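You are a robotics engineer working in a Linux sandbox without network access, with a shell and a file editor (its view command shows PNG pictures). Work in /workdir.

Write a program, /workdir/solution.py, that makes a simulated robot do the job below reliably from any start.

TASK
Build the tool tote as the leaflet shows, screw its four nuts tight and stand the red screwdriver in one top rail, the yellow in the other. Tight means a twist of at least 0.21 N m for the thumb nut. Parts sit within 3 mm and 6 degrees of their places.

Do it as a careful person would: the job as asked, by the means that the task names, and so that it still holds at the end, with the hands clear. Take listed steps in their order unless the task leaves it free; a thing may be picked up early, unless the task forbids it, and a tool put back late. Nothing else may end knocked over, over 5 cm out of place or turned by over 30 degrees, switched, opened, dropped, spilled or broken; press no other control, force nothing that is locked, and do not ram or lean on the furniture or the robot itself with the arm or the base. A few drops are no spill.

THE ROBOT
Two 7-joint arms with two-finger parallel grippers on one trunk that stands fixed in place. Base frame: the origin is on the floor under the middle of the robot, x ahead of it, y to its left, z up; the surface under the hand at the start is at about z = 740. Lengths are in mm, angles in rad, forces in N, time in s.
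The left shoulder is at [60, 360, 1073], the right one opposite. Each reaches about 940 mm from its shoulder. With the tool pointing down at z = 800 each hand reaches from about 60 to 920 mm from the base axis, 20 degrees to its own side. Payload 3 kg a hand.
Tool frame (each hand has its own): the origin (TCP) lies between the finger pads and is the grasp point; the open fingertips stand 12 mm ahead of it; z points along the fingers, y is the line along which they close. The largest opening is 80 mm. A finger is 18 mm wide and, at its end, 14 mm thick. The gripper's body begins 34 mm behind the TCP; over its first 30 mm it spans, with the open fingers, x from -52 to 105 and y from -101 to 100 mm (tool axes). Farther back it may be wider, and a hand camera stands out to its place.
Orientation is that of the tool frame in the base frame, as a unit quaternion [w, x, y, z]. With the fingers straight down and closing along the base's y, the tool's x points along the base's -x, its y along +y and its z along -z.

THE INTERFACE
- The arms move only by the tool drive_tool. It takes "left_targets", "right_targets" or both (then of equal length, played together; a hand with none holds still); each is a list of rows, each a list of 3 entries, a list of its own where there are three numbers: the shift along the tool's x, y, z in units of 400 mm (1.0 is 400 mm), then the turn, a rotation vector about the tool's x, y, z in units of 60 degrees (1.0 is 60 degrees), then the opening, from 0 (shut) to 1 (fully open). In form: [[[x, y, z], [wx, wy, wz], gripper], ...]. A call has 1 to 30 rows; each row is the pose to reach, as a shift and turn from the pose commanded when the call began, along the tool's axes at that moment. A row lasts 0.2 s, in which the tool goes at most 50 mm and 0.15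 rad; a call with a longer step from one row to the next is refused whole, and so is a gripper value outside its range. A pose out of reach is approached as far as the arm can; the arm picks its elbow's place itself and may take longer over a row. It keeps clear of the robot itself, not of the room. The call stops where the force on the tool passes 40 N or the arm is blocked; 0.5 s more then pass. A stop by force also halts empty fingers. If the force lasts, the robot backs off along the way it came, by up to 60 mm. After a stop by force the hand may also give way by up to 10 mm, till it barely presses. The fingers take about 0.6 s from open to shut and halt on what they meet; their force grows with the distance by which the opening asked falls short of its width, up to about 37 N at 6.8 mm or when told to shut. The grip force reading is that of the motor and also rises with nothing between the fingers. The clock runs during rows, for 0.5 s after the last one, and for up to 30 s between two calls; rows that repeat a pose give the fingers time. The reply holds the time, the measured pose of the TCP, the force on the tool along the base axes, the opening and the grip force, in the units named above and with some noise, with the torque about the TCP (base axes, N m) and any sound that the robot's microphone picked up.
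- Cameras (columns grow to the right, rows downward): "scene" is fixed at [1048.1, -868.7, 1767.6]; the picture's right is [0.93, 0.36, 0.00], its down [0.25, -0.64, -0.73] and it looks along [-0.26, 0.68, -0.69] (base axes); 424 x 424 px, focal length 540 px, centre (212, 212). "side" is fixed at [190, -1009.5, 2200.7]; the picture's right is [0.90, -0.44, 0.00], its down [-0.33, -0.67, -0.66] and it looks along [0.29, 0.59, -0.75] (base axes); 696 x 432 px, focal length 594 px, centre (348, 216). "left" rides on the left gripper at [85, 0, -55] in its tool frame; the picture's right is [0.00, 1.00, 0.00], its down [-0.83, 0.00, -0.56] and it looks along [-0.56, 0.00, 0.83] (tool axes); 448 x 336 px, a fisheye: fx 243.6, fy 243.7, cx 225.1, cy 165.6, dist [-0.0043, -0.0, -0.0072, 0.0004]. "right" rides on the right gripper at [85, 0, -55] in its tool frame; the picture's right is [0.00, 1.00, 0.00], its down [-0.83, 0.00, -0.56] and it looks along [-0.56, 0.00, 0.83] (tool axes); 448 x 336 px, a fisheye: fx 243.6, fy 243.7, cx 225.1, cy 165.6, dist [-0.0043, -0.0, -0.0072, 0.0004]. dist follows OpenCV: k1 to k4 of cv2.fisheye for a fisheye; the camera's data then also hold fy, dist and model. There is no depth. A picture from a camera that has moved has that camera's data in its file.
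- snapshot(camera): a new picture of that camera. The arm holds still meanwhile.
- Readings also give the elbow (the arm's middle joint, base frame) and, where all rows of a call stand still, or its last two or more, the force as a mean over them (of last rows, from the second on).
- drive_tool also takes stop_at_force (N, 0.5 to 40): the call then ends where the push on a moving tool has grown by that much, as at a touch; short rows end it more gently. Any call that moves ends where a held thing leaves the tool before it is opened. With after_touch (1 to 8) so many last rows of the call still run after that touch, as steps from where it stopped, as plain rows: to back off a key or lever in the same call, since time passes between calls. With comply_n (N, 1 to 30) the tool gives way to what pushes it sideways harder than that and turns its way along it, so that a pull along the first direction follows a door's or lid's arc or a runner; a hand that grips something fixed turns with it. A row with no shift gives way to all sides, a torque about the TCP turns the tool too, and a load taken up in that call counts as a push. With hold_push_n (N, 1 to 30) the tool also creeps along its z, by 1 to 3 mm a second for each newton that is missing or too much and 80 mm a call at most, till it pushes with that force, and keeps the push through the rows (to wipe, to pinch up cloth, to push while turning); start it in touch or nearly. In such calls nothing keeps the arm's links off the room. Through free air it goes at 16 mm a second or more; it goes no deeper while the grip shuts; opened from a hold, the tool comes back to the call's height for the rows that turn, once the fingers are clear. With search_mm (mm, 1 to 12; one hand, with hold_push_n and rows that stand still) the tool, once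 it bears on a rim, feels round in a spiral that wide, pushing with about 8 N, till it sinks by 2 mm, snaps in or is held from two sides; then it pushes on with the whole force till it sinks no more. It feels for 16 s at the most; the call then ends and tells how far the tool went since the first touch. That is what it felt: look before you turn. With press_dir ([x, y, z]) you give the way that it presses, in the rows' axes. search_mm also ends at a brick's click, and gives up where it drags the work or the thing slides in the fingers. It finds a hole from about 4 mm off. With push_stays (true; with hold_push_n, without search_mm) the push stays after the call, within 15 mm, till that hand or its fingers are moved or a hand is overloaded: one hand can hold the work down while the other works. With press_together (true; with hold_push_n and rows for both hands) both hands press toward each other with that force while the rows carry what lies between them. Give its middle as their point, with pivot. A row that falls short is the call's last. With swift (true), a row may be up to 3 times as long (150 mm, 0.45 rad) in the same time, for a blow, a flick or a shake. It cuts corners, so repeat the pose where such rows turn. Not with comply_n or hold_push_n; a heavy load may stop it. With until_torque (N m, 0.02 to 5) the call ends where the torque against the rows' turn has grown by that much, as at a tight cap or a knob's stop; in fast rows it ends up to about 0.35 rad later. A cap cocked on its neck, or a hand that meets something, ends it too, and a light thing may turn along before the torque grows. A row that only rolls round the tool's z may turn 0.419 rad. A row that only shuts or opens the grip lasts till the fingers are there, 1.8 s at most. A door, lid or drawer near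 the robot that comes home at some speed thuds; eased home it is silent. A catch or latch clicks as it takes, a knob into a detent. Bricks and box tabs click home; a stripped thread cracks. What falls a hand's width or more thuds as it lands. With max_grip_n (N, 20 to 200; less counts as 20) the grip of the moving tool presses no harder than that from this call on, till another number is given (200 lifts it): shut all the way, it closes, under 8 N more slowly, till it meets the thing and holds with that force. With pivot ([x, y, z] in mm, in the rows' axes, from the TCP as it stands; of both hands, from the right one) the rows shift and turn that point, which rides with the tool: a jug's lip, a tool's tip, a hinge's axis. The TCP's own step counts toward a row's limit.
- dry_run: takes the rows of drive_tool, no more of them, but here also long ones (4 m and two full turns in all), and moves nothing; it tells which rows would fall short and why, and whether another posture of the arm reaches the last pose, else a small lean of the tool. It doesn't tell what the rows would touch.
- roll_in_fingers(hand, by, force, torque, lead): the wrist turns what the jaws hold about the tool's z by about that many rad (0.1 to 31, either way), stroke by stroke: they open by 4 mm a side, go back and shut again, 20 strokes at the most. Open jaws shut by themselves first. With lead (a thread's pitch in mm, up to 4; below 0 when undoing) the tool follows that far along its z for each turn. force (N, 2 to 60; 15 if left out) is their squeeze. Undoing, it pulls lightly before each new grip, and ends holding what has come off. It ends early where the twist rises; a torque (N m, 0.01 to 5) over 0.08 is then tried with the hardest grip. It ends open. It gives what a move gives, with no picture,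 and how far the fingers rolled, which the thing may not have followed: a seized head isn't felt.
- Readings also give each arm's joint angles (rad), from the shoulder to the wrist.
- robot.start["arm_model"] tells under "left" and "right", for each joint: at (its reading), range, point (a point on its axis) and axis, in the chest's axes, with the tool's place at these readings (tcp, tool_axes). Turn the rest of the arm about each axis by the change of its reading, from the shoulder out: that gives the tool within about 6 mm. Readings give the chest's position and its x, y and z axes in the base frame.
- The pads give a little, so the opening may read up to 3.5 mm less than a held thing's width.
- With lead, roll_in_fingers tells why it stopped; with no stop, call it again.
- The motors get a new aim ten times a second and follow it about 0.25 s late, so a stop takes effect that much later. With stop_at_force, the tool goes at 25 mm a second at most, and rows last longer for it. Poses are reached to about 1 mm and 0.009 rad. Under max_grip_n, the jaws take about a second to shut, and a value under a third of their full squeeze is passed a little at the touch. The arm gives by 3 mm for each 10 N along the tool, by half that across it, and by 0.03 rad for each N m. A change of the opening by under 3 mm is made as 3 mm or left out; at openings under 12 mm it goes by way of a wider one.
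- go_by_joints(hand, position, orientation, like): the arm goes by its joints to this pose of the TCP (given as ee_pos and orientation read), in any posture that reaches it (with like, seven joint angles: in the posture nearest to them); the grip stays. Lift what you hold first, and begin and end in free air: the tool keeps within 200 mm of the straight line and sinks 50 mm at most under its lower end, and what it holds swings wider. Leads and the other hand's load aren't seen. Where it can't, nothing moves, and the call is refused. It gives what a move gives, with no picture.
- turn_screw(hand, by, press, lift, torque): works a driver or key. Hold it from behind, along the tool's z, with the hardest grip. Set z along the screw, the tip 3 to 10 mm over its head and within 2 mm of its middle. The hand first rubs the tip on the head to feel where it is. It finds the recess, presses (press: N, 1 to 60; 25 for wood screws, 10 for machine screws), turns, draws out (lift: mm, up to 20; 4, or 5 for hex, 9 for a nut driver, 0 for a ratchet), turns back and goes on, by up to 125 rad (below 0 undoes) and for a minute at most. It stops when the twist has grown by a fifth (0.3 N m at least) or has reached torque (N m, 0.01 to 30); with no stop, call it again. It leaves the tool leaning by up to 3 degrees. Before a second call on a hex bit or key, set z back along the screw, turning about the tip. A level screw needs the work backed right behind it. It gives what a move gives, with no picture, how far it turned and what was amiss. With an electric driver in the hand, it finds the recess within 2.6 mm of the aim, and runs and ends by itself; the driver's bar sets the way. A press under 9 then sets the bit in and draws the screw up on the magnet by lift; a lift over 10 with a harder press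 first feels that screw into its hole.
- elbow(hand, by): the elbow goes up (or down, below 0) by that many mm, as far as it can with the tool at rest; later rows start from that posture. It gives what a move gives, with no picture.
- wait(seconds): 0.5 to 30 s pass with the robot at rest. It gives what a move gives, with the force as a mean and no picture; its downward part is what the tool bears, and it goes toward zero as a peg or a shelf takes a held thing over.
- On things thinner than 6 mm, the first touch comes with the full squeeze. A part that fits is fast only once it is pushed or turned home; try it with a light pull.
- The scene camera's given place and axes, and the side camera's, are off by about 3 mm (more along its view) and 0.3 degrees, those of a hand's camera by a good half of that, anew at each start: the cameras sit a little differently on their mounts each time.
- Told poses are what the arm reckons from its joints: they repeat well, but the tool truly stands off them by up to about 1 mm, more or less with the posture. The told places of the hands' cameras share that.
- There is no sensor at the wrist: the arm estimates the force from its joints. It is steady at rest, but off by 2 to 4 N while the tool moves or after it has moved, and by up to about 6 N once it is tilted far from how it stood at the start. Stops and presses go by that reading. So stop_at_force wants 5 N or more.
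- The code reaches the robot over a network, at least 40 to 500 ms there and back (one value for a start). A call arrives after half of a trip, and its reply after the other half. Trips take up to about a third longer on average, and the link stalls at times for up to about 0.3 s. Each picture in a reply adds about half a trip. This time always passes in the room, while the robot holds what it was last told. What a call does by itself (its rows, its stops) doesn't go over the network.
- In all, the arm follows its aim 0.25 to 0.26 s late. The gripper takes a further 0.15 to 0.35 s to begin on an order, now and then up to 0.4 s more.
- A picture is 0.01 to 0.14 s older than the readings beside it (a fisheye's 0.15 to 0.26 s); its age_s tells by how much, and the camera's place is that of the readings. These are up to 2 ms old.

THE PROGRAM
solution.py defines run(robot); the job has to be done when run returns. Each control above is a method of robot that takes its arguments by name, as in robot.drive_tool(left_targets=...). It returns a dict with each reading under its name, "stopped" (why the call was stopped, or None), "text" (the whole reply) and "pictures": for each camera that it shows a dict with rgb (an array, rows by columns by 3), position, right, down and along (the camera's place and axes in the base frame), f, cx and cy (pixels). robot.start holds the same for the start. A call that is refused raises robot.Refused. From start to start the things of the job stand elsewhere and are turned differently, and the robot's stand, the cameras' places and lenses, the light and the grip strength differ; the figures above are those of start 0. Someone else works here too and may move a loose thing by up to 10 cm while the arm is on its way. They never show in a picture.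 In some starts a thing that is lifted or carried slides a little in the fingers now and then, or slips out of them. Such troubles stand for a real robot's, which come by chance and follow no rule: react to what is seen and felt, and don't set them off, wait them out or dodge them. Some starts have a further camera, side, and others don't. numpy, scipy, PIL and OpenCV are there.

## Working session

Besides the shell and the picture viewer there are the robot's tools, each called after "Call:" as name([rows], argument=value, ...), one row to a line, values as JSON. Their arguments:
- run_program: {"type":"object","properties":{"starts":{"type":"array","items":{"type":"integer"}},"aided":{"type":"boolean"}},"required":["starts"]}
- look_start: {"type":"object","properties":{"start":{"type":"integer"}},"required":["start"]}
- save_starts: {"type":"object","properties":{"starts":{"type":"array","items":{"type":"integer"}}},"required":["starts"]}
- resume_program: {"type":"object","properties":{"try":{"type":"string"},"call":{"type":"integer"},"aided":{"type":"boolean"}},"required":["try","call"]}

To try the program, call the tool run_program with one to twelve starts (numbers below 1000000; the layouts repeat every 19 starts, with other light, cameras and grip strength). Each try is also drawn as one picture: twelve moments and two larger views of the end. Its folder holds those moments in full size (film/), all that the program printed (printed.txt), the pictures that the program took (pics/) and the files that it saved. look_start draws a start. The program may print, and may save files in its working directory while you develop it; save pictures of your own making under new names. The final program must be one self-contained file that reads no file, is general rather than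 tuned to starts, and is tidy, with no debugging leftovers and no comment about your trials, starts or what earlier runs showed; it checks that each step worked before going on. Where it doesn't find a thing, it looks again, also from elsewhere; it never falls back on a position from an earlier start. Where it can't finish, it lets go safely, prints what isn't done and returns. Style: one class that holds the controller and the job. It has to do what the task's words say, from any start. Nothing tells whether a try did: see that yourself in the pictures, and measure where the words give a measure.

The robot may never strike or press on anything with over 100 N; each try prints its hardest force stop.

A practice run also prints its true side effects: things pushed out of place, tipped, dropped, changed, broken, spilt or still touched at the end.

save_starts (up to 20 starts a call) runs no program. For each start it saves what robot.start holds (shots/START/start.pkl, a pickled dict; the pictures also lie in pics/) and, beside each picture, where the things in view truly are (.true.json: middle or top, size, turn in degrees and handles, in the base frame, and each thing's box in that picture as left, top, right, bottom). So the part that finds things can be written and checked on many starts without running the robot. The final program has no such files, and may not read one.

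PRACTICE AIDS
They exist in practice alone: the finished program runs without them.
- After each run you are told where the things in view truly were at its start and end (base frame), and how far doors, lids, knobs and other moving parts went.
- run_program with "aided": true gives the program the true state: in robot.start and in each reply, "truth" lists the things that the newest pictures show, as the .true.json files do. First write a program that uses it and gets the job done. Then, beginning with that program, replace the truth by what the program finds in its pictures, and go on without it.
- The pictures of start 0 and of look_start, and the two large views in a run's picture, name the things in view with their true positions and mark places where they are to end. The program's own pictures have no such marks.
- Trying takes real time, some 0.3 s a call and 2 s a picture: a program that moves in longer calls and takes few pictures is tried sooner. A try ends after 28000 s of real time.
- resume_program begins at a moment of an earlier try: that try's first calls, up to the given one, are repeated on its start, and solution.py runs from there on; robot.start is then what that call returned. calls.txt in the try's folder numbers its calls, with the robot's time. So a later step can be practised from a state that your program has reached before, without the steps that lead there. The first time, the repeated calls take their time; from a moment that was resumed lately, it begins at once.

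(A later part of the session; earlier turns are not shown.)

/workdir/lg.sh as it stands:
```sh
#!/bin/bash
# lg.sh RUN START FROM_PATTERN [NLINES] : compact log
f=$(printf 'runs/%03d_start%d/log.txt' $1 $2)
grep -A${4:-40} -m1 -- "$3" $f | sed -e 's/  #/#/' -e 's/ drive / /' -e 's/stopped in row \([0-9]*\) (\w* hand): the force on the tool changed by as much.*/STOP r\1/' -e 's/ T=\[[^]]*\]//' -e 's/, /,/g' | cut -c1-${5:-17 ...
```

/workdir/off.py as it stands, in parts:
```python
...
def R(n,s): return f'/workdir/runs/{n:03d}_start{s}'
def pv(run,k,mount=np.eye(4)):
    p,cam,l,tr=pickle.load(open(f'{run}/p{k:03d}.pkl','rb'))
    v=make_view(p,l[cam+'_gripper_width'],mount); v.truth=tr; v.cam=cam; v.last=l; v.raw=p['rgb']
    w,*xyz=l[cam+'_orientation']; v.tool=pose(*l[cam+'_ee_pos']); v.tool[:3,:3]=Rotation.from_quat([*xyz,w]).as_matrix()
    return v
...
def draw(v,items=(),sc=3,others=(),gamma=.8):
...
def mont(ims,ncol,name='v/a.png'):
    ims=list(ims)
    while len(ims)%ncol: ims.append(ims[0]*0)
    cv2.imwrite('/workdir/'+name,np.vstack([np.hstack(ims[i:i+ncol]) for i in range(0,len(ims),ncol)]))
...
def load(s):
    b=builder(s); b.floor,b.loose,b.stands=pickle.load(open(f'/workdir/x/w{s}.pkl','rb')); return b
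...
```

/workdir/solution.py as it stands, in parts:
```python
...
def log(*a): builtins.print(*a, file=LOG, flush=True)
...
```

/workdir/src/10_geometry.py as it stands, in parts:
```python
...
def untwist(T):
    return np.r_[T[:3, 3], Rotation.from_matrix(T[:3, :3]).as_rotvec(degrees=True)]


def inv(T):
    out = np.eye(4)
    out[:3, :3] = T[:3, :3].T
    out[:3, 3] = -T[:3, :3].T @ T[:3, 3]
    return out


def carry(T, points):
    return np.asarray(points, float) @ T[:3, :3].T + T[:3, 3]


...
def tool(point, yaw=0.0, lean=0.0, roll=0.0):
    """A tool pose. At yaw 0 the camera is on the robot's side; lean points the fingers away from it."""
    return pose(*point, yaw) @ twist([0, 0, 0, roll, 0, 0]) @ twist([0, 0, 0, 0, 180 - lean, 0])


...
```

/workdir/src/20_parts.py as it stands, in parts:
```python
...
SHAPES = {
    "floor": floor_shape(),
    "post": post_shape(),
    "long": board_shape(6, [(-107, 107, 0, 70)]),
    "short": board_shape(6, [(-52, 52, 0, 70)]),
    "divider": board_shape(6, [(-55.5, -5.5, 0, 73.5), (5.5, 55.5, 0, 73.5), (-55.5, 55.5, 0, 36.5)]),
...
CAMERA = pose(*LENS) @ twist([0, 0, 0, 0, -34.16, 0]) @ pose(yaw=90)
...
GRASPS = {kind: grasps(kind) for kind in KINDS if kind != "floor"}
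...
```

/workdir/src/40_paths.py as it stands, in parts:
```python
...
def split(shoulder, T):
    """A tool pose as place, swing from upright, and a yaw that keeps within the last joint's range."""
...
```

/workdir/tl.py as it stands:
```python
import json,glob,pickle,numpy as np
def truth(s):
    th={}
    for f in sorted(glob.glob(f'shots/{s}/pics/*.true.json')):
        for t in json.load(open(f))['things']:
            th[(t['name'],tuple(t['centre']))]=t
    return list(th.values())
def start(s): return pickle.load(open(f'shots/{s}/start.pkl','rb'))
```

View /workdir/v/a.png

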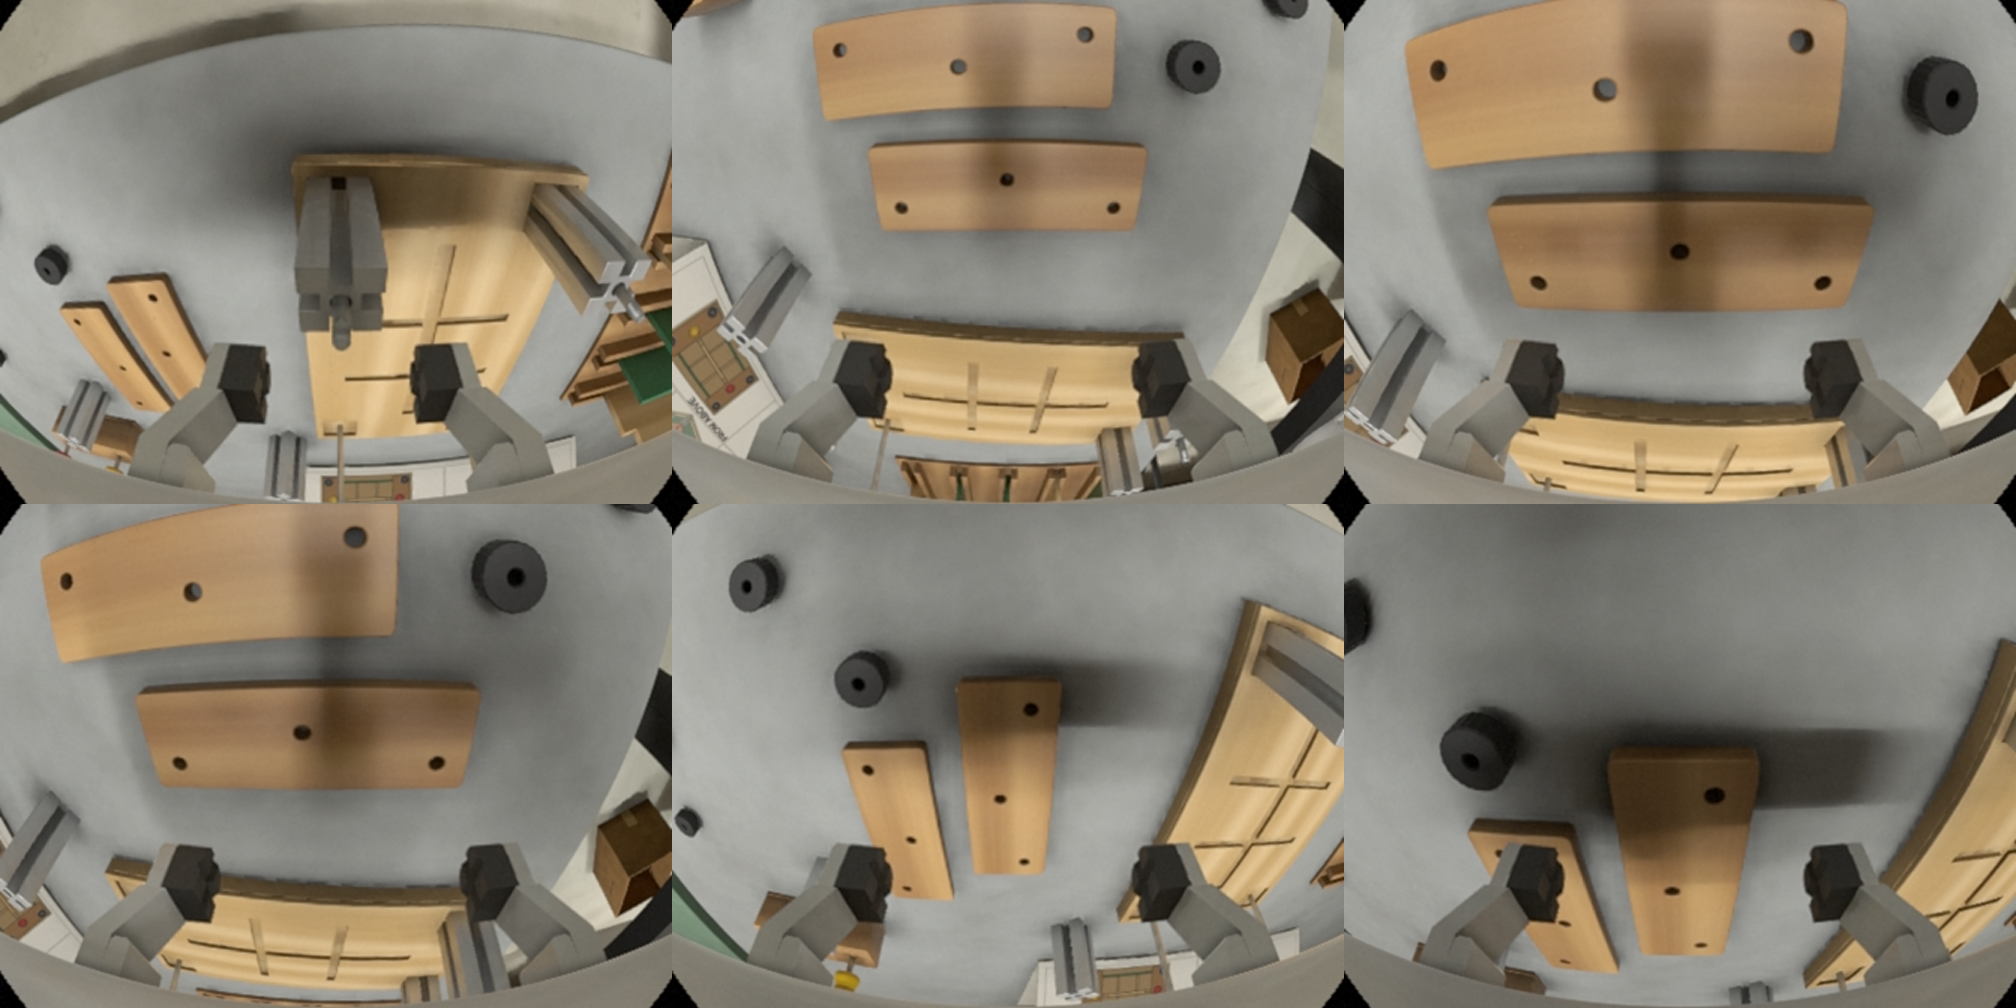

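```bash
cd /workdir; cat > t.py <<'E'
from off import *
for s in (3,13):
  for k in list(range(0,56,4)):
    v=pv(R(12,s),k); d=inv(CAMERA)@inv(v.tool)@v.told
    print(s,k,v.cam,v.tool[:3,3].round(),'base',v.tool[:3,3]-(v.told@inv(CAMERA))[:3,3],'cam',untwist(d))
E
python t.py
```

```text
3 0 left [651. 520. 975.] base [ 1.23 -0.47 -0.01] cam [ 0.54 -1.03 -0.41  0.03  0.03 -0.05]
3 4 left [816.  15. 955.] base [ 1.46 -0.21 -0.19] cam [-0.08 -0.93 -1.15 -0.01 -0.02  0.  ]
3 8 right [ 650. -520.  974.] base [0.16 0.1  0.01] cam [ 0.06 -0.01 -0.09  0.08 -0.08  0.08]
3 12 right [815. -17. 955.] base [-0.03  0.35 -0.06] cam [-0.45 -0.06 -0.04 -0.04  0.07  0.02]
3 16 right [717.  42. 935.] base [0.32 0.16 0.26] cam [-0.36 -0.14  0.18  0.02 -0.04 -0.1 ]
3 20 left [720.  43. 935.] base [ 1.47 -0.24 -0.44] cam [ 1.54 -0.18 -0.57 -0.05 -0.06  0.03]
3 24 left [711. 459. 974.] base [ 1.4  -0.39 -0.22] cam [ 0.48 -1.23 -0.64 -0.01  0.02  0.01]
3 28 left [770. -51. 956.] base [ 1.15 -0.06 -0.05] cam [-0.09 -0.89 -0.77 -0.07 -0.08  0.04]
3 32 right [ 710. -460.  975.] base [0.21 0.35 0.23] cam [-0.34 -0.21  0.14  0.02  0.01  0.06]
3 36 right [770.  51. 955.] base [0.2  0.38 0.16] cam [-0.25 -0.34 -0.09 -0.01  0.01  0.11]
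3 40 right [ 552. -130.  916.] base [0.04 0.09 0.15] cam [ 0.03 -0.12  0.11 -0.01 -0.05  0.07]
3 44 right [611. 112. 820.] base [0.23 0.42 0.25] cam [-0.36 -0.28  0.08  0.01 -0.05  0.01]
3 48 right [601.  -9. 937.] base [0.23 0.02 0.09] cam [ 0.09 -0.32 -0.02 -0.05 -0.07  0.01]
3 52 right [ 719. -150.  873.] base [-0.09  0.25  0.17] cam [-0.02 -0.29 -0.    0.01  0.    0.1 ]
13 0 left [650. 520. 976.] base [ 1.54  1.33 -0.24] cam [-1.11 -1.73 -0.69 -0.12 -0.05 -0.11]
13 4 left [816.  18. 955.] base [ 1.53  1.06 -0.47] cam [-1.47 -0.8  -1.13 -0.13  0.03 -0.09]
13 8 right [ 650. -520.  975.] base [-0.28  0.18  0.06] cam [-0.17  0.21  0.17 -0.03 -0.02 -0.09]
13 12 right [815. -17. 955.] base [-0.14  0.11  0.17] cam [-0.15 -0.19  0.27 -0.1  -0.01 -0.04]
13 16 right [711.  58. 934.] base [-0.26  0.12 -0.16] cam [-0.06 -0.01  0.13 -0.19  0.08 -0.12]
13 20 left [723.  67. 935.] base [ 1.27  1.12 -0.18] cam [ 0.7  -1.1  -1.04  0.05 -0.03 -0.09]
13 24 right [783. -74. 916.] base [-0.03  0.04  0.02] cam [ 0.01 -0.25  0.1  -0.14 -0.06 -0.05]
13 28 right [609.   1. 820.] base [-0.65  0.28  0.09] cam [-0.37  0.43  0.44 -0.03 -0.01 -0.11]
13 32 right [605. 121. 937.] base [-0.11  0.32 -0.17] cam [-0.36  0.04 -0.04 -0.08 -0.01 -0.07]
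13 36 right [ 809. -167.  863.] base [-0.39  0.01 -0.12] cam [-0.27 -0.5  -0.19 -0.12  0.17 -0.06]
13 40 right [609.   0. 930.] base [-0.04  0.13 -0.15] cam [-0.15 -0.13  0.01 -0.15  0.   -0.02]
13 44 right [ 842. -368.  850.] base [ 0.    0.22 -0.24] cam [-0.09 -0.03 -0.31  0.   -0.03 -0.1 ]
13 48 right [614. 120. 864.] base [-0.4  -0.15  0.02] cam [ 0.12  0.08  0.3  -0.12  0.03 -0.12]
13 52 right [ 799. -160.  847.] base [-0.17  0.35  0.18] cam [-0.38 -0.36  0.06 -0.09 -0.03 -0.08]
```

```bash
cd /workdir; cat > t.py <<'E'
from off import *
n,d=pickle.load(open(R(12,3)+'/ck03.pkl','rb'))
for p in d['loose']: print(p.kind,untwist(p.pose),getattr(p,'q',''))
print(d['bias'],untwist(d['mount']['right']))
print([(c,untwist(g)) for c,g in GRASPS['rail'][:3]])
E
python t.py
```

```text
short [591.48 294.1  746.    -0.27   0.28 -92.  ] 0.8398820757865906
short [596.25 434.46 746.    -0.14   0.15 -91.85] 0.8292545080184937
long [719.88 360.26 746.    -0.03   0.03 -91.87] 0.8580331802368164
long [783.33 357.27 746.     0.61  -0.63 -91.81] 0.7782319784164429
divider [655.07 290.28 746.     0.26  -0.27 -91.91] 0.8470845222473145
divider [660.12 434.39 746.     0.42  -0.43 -91.78] 0.8301451206207275
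handle [845.93 355.59 746.     0.17  -0.17 -92.01] 0.7750965356826782
post [ 800.39 -295.24  740.      0.      0.     87.86] 
post [883.01 -86.97 740.     0.     0.    32.21] 
rail [ 743.98 -221.07  740.     -0.     -0.   -178.74] 
rail [ 704.93 -149.37  739.76   -0.03    0.01    0.81] 
nut [ 660.24 -433.15  740.      0.      0.      0.  ] 
nut [ 756.5  -454.48  740.      0.      0.      0.  ] 
nut [ 627.75 -226.38  740.      0.      0.      0.  ] 
nut [ 568.75 -283.15  740.      0.      0.      0.  ] 
red [ 881.72 -383.94  745.      0.      0.      0.  ] 
yellow [ 885.65 -297.66  745.      0.      0.      0.  ] 
{'left': array([ 1.31, -0.52,  0.08]), 'right': array([0.04, 0.24, 0.06])} [-0.13  2.09  0.3  -0.05  0.    0.  ]
[(0.0, array([-45. ,   0. ,  13.5,   0. , 180. ,   0. ])), (0.0, array([  45. ,   -0. ,   13.5, -180. ,    0. ,    0. ])), (1.0, array([-45.  ,   0.  ,  14.24,   0.  , 175.  ,   0.  ]))]
```

```bash
cd /workdir; ./lg.sh 12 11 '== ck1[0-2]' 200 | grep -E 'ck|pic|sight|held' | head -30; cat > t.py <<'E'
from off import *
import glob
f=sorted(glob.glob(R(12,11)+'/ck*.pkl'))[-1]; n,d=pickle.load(open(f,'rb')); print(f,n)
for p in d['loose']: print(p.kind,untwist(p.pose),getattr(p,'q',''))
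E
python t.py
```

```text
/workdir/runs/012_start11/ck09.pkl 223
short [577.82 367.07 746.     0.31  -0.24 -74.28] 0.848914623260498
long [778.93 352.4  746.     0.26  -0.2  -74.15] 0.903417706489563
long [718.4  333.87 746.     0.42  -0.31 -74.14] 0.8944936990737915
divider [638.24 386.74 746.     0.42  -0.32 -74.18] 0.8215988874435425
divider [677.25 247.96 746.     0.19  -0.14 -74.12] 0.7477193474769592
handle [839.33 368.85 746.     0.04  -0.03 -74.06] 0.6932404041290283
rail [ 710.49 -241.95  740.     -0.     -0.   -178.19] 
nut [ 737.23 -426.64  740.      0.      0.      0.  ] 
nut [ 575.18 -418.26  740.      0.      0.      0.  ] 
nut [ 782.79 -339.08  740.      0.      0.      0.  ] 
red [ 862.2  -342.55  745.      0.      0.      0.  ] 
yellow [ 896.42 -262.72  745.      0.      0.      0.  ] 
rail [ 570.57 -289.    739.16    0.02   -0.01   89.83] 
nut [ 829.79 -448.73  740.66    0.     -0.     30.  ] 
```

```bash
cd /workdir; ./lg.sh 12 11 '== ck9' 22 | grep -E 'ck|pic|sight|held' | head -30; cat > t.py <<'E'
from off import *
n,d=pickle.load(open(R(12,11)+'/ck09.pkl','rb'))
import re
L=open(R(12,11)+'/log.txt').read().split('== ck9')[1]
ks=[int(x) for x in re.findall(r'pic (\d+)',L)[:4]]
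ims=[]
for k in ks:
    v=pv(R(12,11),k,d['mount']['left'])
    ims.append(draw(v,[(SHAPES[p.kind],p.pose) for p in d['loose'][:1]],sc=2.2))
mont(ims,2)
E
python t.py
```

```text
== ck9 call 223 t=416.8 built 5 cpu 17
#225 pic 71 left
sight short [-10.     0.62   0.07   0.15  -0.01   0.63] 0.78 [0.39 0.43 0.68 0.38 0.1  0.12]
#227 pic 72 left
sight short [-1.2  -0.37  0.37 -0.22 -0.01 -0.44] 0.79 [0.88 0.39 0.65 0.32 0.1  0.1 ]
#234 pic 73 left
held [-10.94   0.24   2.96   0.17  -0.2    0.16] 0.96 [0.51 0.1  0.9  0.11 0.37 0.12]
#238 pic 74 left
#240 pic 75 left
```

View /workdir/v/a.png

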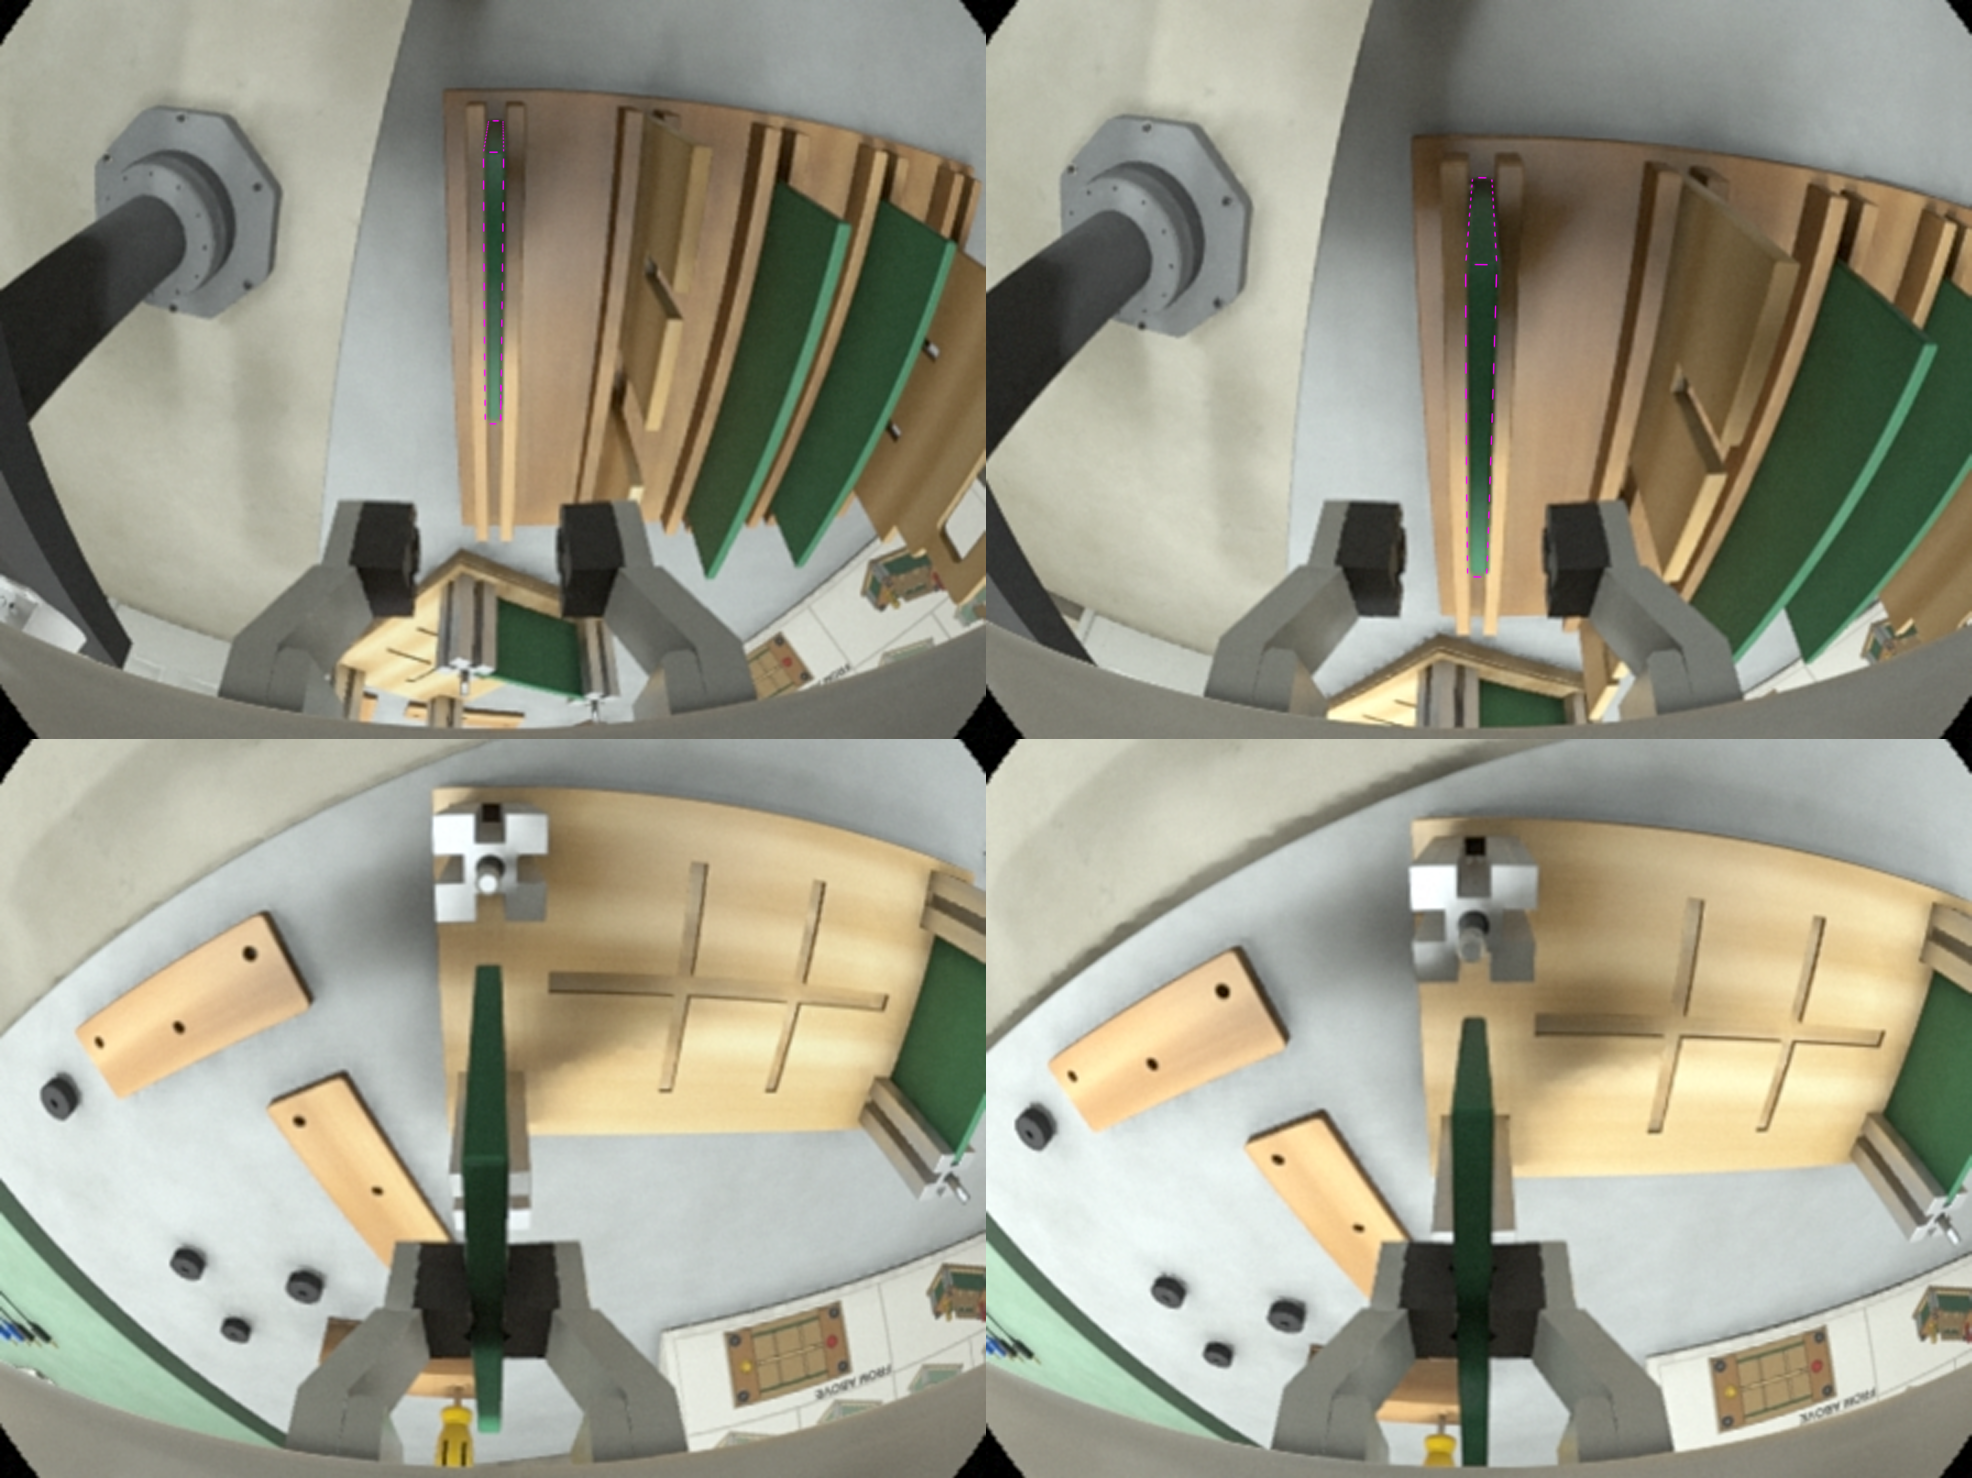

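```bash
cd /workdir; ./lg.sh 12 11 '#232' 12; cat > t.py <<'E'
from off import *
for k in (73,74,75,76,78):
    v=pv(R(12,11),k)
    for t in v.truth if isinstance(v.truth,list) else v.truth['things']:
        if 'short end' in str(t) and t['centre'][1]<0: print(k,v.tool[:3,3],{a:b for a,b in t.items() if a not in('box',)})
E
python t.py | cut -c1-330
```

```text
#232 t=435.4 l [20] p=[611.8,-131.7,916.0] F=[-1.4,-1.9,3.0] w=6.0 g=30.9 
#233 t=436.7 l [2] p=[611.9,-131.1,915.8] F=[0.1,-3.1,2.4] w=5.8 g=31.1 
#234 pic 73 left
held [-10.94   0.24   2.96   0.17  -0.2    0.16] 0.96 [0.51 0.1  0.9  0.11 0.37 0.12]
tote [ 0.7  -0.55  0.29  0.13 -0.18 -0.01] 0.8 [0.09 0.09 0.16 0.07 0.07 0.03]
#235 t=438.7 l [3] p=[601.2,-127.9,900.6] F=[-2.7,-0.2,5.6] w=6.0 g=31.4 
#236 t=440.0 l [2] p=[600.4,-127.3,898.4] F=[-4.0,-0.3,5.2] w=6.0 g=30.6 
#237 t=441.3 l [2] p=[601.6,-127.1,898.0] F=[-3.8,-1.3,4.4] w=6.0 g=30.7 
#238 pic 74 left
#239 t=444.4 l [16,8] p=[601.1,-125.9,862.6] F=[-3.4,-0.6,0.8] w=6.0 g=30.9 STOP r9
height short 0 39.8
#240 pic 75 left
#241 t=446.6 l [4] p=[602.6,-126.5,869.3] F=[0.4,-2.2,-2.5] w=6.0 g=30.8 
73 [ 611.9 -131.1  915.8] {'name': 'short end board', 'centre': [622.0, -135.0, 883.0], 'size': [104.0, 6.0, 70.0], 'yaw': -20.0, 'tilt': 1, 'foot_top_z': [847.0, 919.0]}
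74 [ 601.6 -127.1  898. ] {'name': 'short end board', 'centre': [619.0, -133.0, 870.0], 'size': [104.0, 6.0, 70.0], 'yaw': -20.0, 'tilt': 14, 'foot_top_z': [824.0, 916.0]}
75 [ 601.1 -125.9  862.6] {'name': 'short end board', 'centre': [626.0, -135.0, 847.0], 'size': [104.0, 6.0, 70.0], 'yaw': -20.0, 'tilt': 43, 'foot_top_z': [786.0, 908.0]}
76 [ 602.6 -126.5  869.3] {'name': 'short end board', 'centre': [628.0, -135.0, 853.0], 'size': [104.0, 6.0, 70.0], 'yaw': -19.0, 'tilt': 42, 'foot_top_z': [792.0, 914.0]}
78 [ 604.8 -130.7  866. ] {'name': 'short end board', 'centre': [630.0, -139.0, 851.0], 'size': [104.0, 6.0, 70.0], 'yaw': -18.0, 'tilt': 43, 'foot_top_z': [790.0, 912.0]}
```

```bash
cd /workdir; ./lg.sh 12 11 '#224' 10; ./lg.sh 12 11 '== ck8' 10 | tail -9;  cat > t.py <<'E'
from off import *
import re
for s in (11,13,15):
  L=open(R(12,s)+'/log.txt').read()
  for k,x in re.findall(r'pic (\d+) \w+\nheld (\[.*?\])',L):
    v=pv(R(12,s),int(k))
    if v.tool[2,3]<890: continue
    t=min([t for t in v.truth if t['centre'][2]>820],key=lambda t:np.linalg.norm(t['centre']-v.tool[:3,3]),default=None)
    if t: print(s,k,t['name'][:14],x,carry(inv(v.told@inv(CAMERA)),t['centre']),t.get('tilt'))
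E
python t.py | cut -c1-330 | head -40
```

```text
#224 t=421.2 l [15] p=[577.0,365.5,920.1] F=[0.9,-3.1,-0.9] w=27.9 g=0.0 
#225 pic 71 left
sight short [-10.     0.62   0.07   0.15  -0.01   0.63] 0.78 [0.39 0.43 0.68 0.38 0.1  0.12]
#226 t=423.6 l [5] p=[574.2,374.4,854.8] F=[-0.3,-2.2,-1.1] w=27.9 g=0.1 
#227 pic 72 left
sight short [-1.2  -0.37  0.37 -0.22 -0.01 -0.44] 0.79 [0.88 0.39 0.65 0.32 0.1  0.1 ]
#228 t=425.2 l [1] p=[575.0,376.3,837.6] F=[1.4,-1.2,0.9] w=27.9 g=0.0 
#229 t=427.4 l [7,10] p=[574.5,376.9,809.5] F=[0.2,-1.0,2.1] w=27.9 g=0.0 
#230 t=429.1 l [2] p=[574.5,376.9,809.6] F=[0.3,-1.0,2.2] w=6.0 g=31.4 
#231 t=430.6 l [3] p=[574.5,376.1,831.8] F=[-0.2,-1.1,-1.5] w=6.0 g=30.8 
#232 t=435.4 l [20] p=[611.8,-131.7,916.0] F=[-1.4,-1.9,3.0] w=6.0 g=30.9 
#194 t=374.4 r [6] p=[428.9,-480.0,1049.3] F=[0.4,0.0,-0.9] w=41.8 g=0.0 
#195 t=378.9 l [14] p=[616.5,230.7,918.7] F=[-0.1,-0.3,-0.4] w=27.5 g=0.0 
#196 pic 62 left
sight short [-0.59 -0.49 -0.05 -0.4   0.    0.38] 0.73 [0.77 0.48 0.67 0.41 0.1  0.14]
#197 t=381.3 l [5] p=[616.5,230.3,853.8] F=[-1.7,-0.4,-1.6] w=27.5 g=0.1 
#198 pic 63 left
sight short [-0.25  1.12  0.33  1.1   0.   -0.32] 0.85 [0.69 0.3  0.49 0.25 0.1  0.09]
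#199 t=382.9 l [1] p=[617.3,230.8,837.7] F=[-0.6,-2.7,-1.0] w=27.5 g=0.0 
#200 t=385.1 l [7,10] p=[617.6,231.2,809.6] F=[-1.0,-1.1,-1.3] w=27.5 g=0.0 
11 26 slotted corner [-0.15  0.09  0.18  0.32  0.3   0.16] [ 1.15 -0.49 29.65] 0
11 29 slotted corner [ 0.02 -0.01 -0.04  0.01  0.13  0.1 ] [ 0.8  -0.04 29.76] 0
11 35 slotted corner [-0.66  0.12 -0.63  0.11 -0.05  0.13] [ 0.5  -0.44 28.8 ] 0
11 52 slotted corner [-0.03  0.12  0.48 -0.07  0.16  0.33] [ 1.16  0.07 29.01] 0
11 58 slotted corner [-0.03  0.15 -0.78  0.31  0.68  0.14] [-1.79  0.03 28.04] 1
11 64 short end boar [0.44 0.3  4.07 0.07 0.02 0.14] [-0.38 -1.26 33.18] 0
11 73 short end boar [-10.94   0.24   2.96   0.17  -0.2    0.16] [-11.86  -1.69  33.08] 1
13 26 slotted corner [-0.93  0.24  0.1   0.07 -0.01  0.06] [ 0.45 -0.06 28.81] 0
13 32 slotted corner [-2.32  0.31 -0.01 -0.12  0.19 -0.09] [-0.79  0.77 28.77] 0
13 45 slotted corner [-0.33  0.3  -1.24  0.17  0.1   0.02] [ 1.05 -0.09 28.3 ] 0
13 55 slotted corner [-0.25  0.3   0.28  0.29  0.26 -0.01] [ 3.52 -0.18 29.18] 0
13 61 short end boar [-3.81  0.23  0.04  0.1  -0.1   0.  ] [-4.16  0.44 26.78] 0
13 67 short end boar [-2.66  0.23 -0.43  0.04  0.55 -0.01] [-2.45  0.72 27.25] 0
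13 73 long side boar [-1.97  0.22  0.59  0.04  0.46  0.02] [-45.33   0.4   28.01] 0
13 81 long side boar [ 1.16  0.21  1.64  0.34 -0.42 -0.05] [-57.93   1.04  28.47] 1
13 87 notched divide [ 0.85  0.21 -0.47 -0.04  0.09  0.  ] [-21.47   0.37  29.74] 1
13 93 notched divide [ 2.94  0.18 -5.14  0.11 -1.69 -0.05] [-22.61   0.18  27.81] 0
15 26 slotted corner [0.06 0.14 0.26 0.13 0.16 0.11] [ 0.76  0.12 28.85] 0
15 32 slotted corner [-0.02  0.18 -1.03 -0.16  0.44  0.24] [ 0.91  0.53 27.66] 1
15 38 slotted corner [ 0.01  0.18  0.    0.01 -0.18  0.1 ] [ 0.6   0.13 28.99] 0
15 47 slotted corner [-0.7   0.15  0.21 -0.35  0.05  0.24] [ 6.8   0.06 28.63] 1
15 53 short end boar [-4.84  0.17 -0.2  -0.13 -0.91  0.21] [-4.42  0.95 29.28] 0
15 74 short end boar [-10.16   0.14  -3.06   0.08  -0.78   0.16] [-9.06 -0.12 26.18] 1
```

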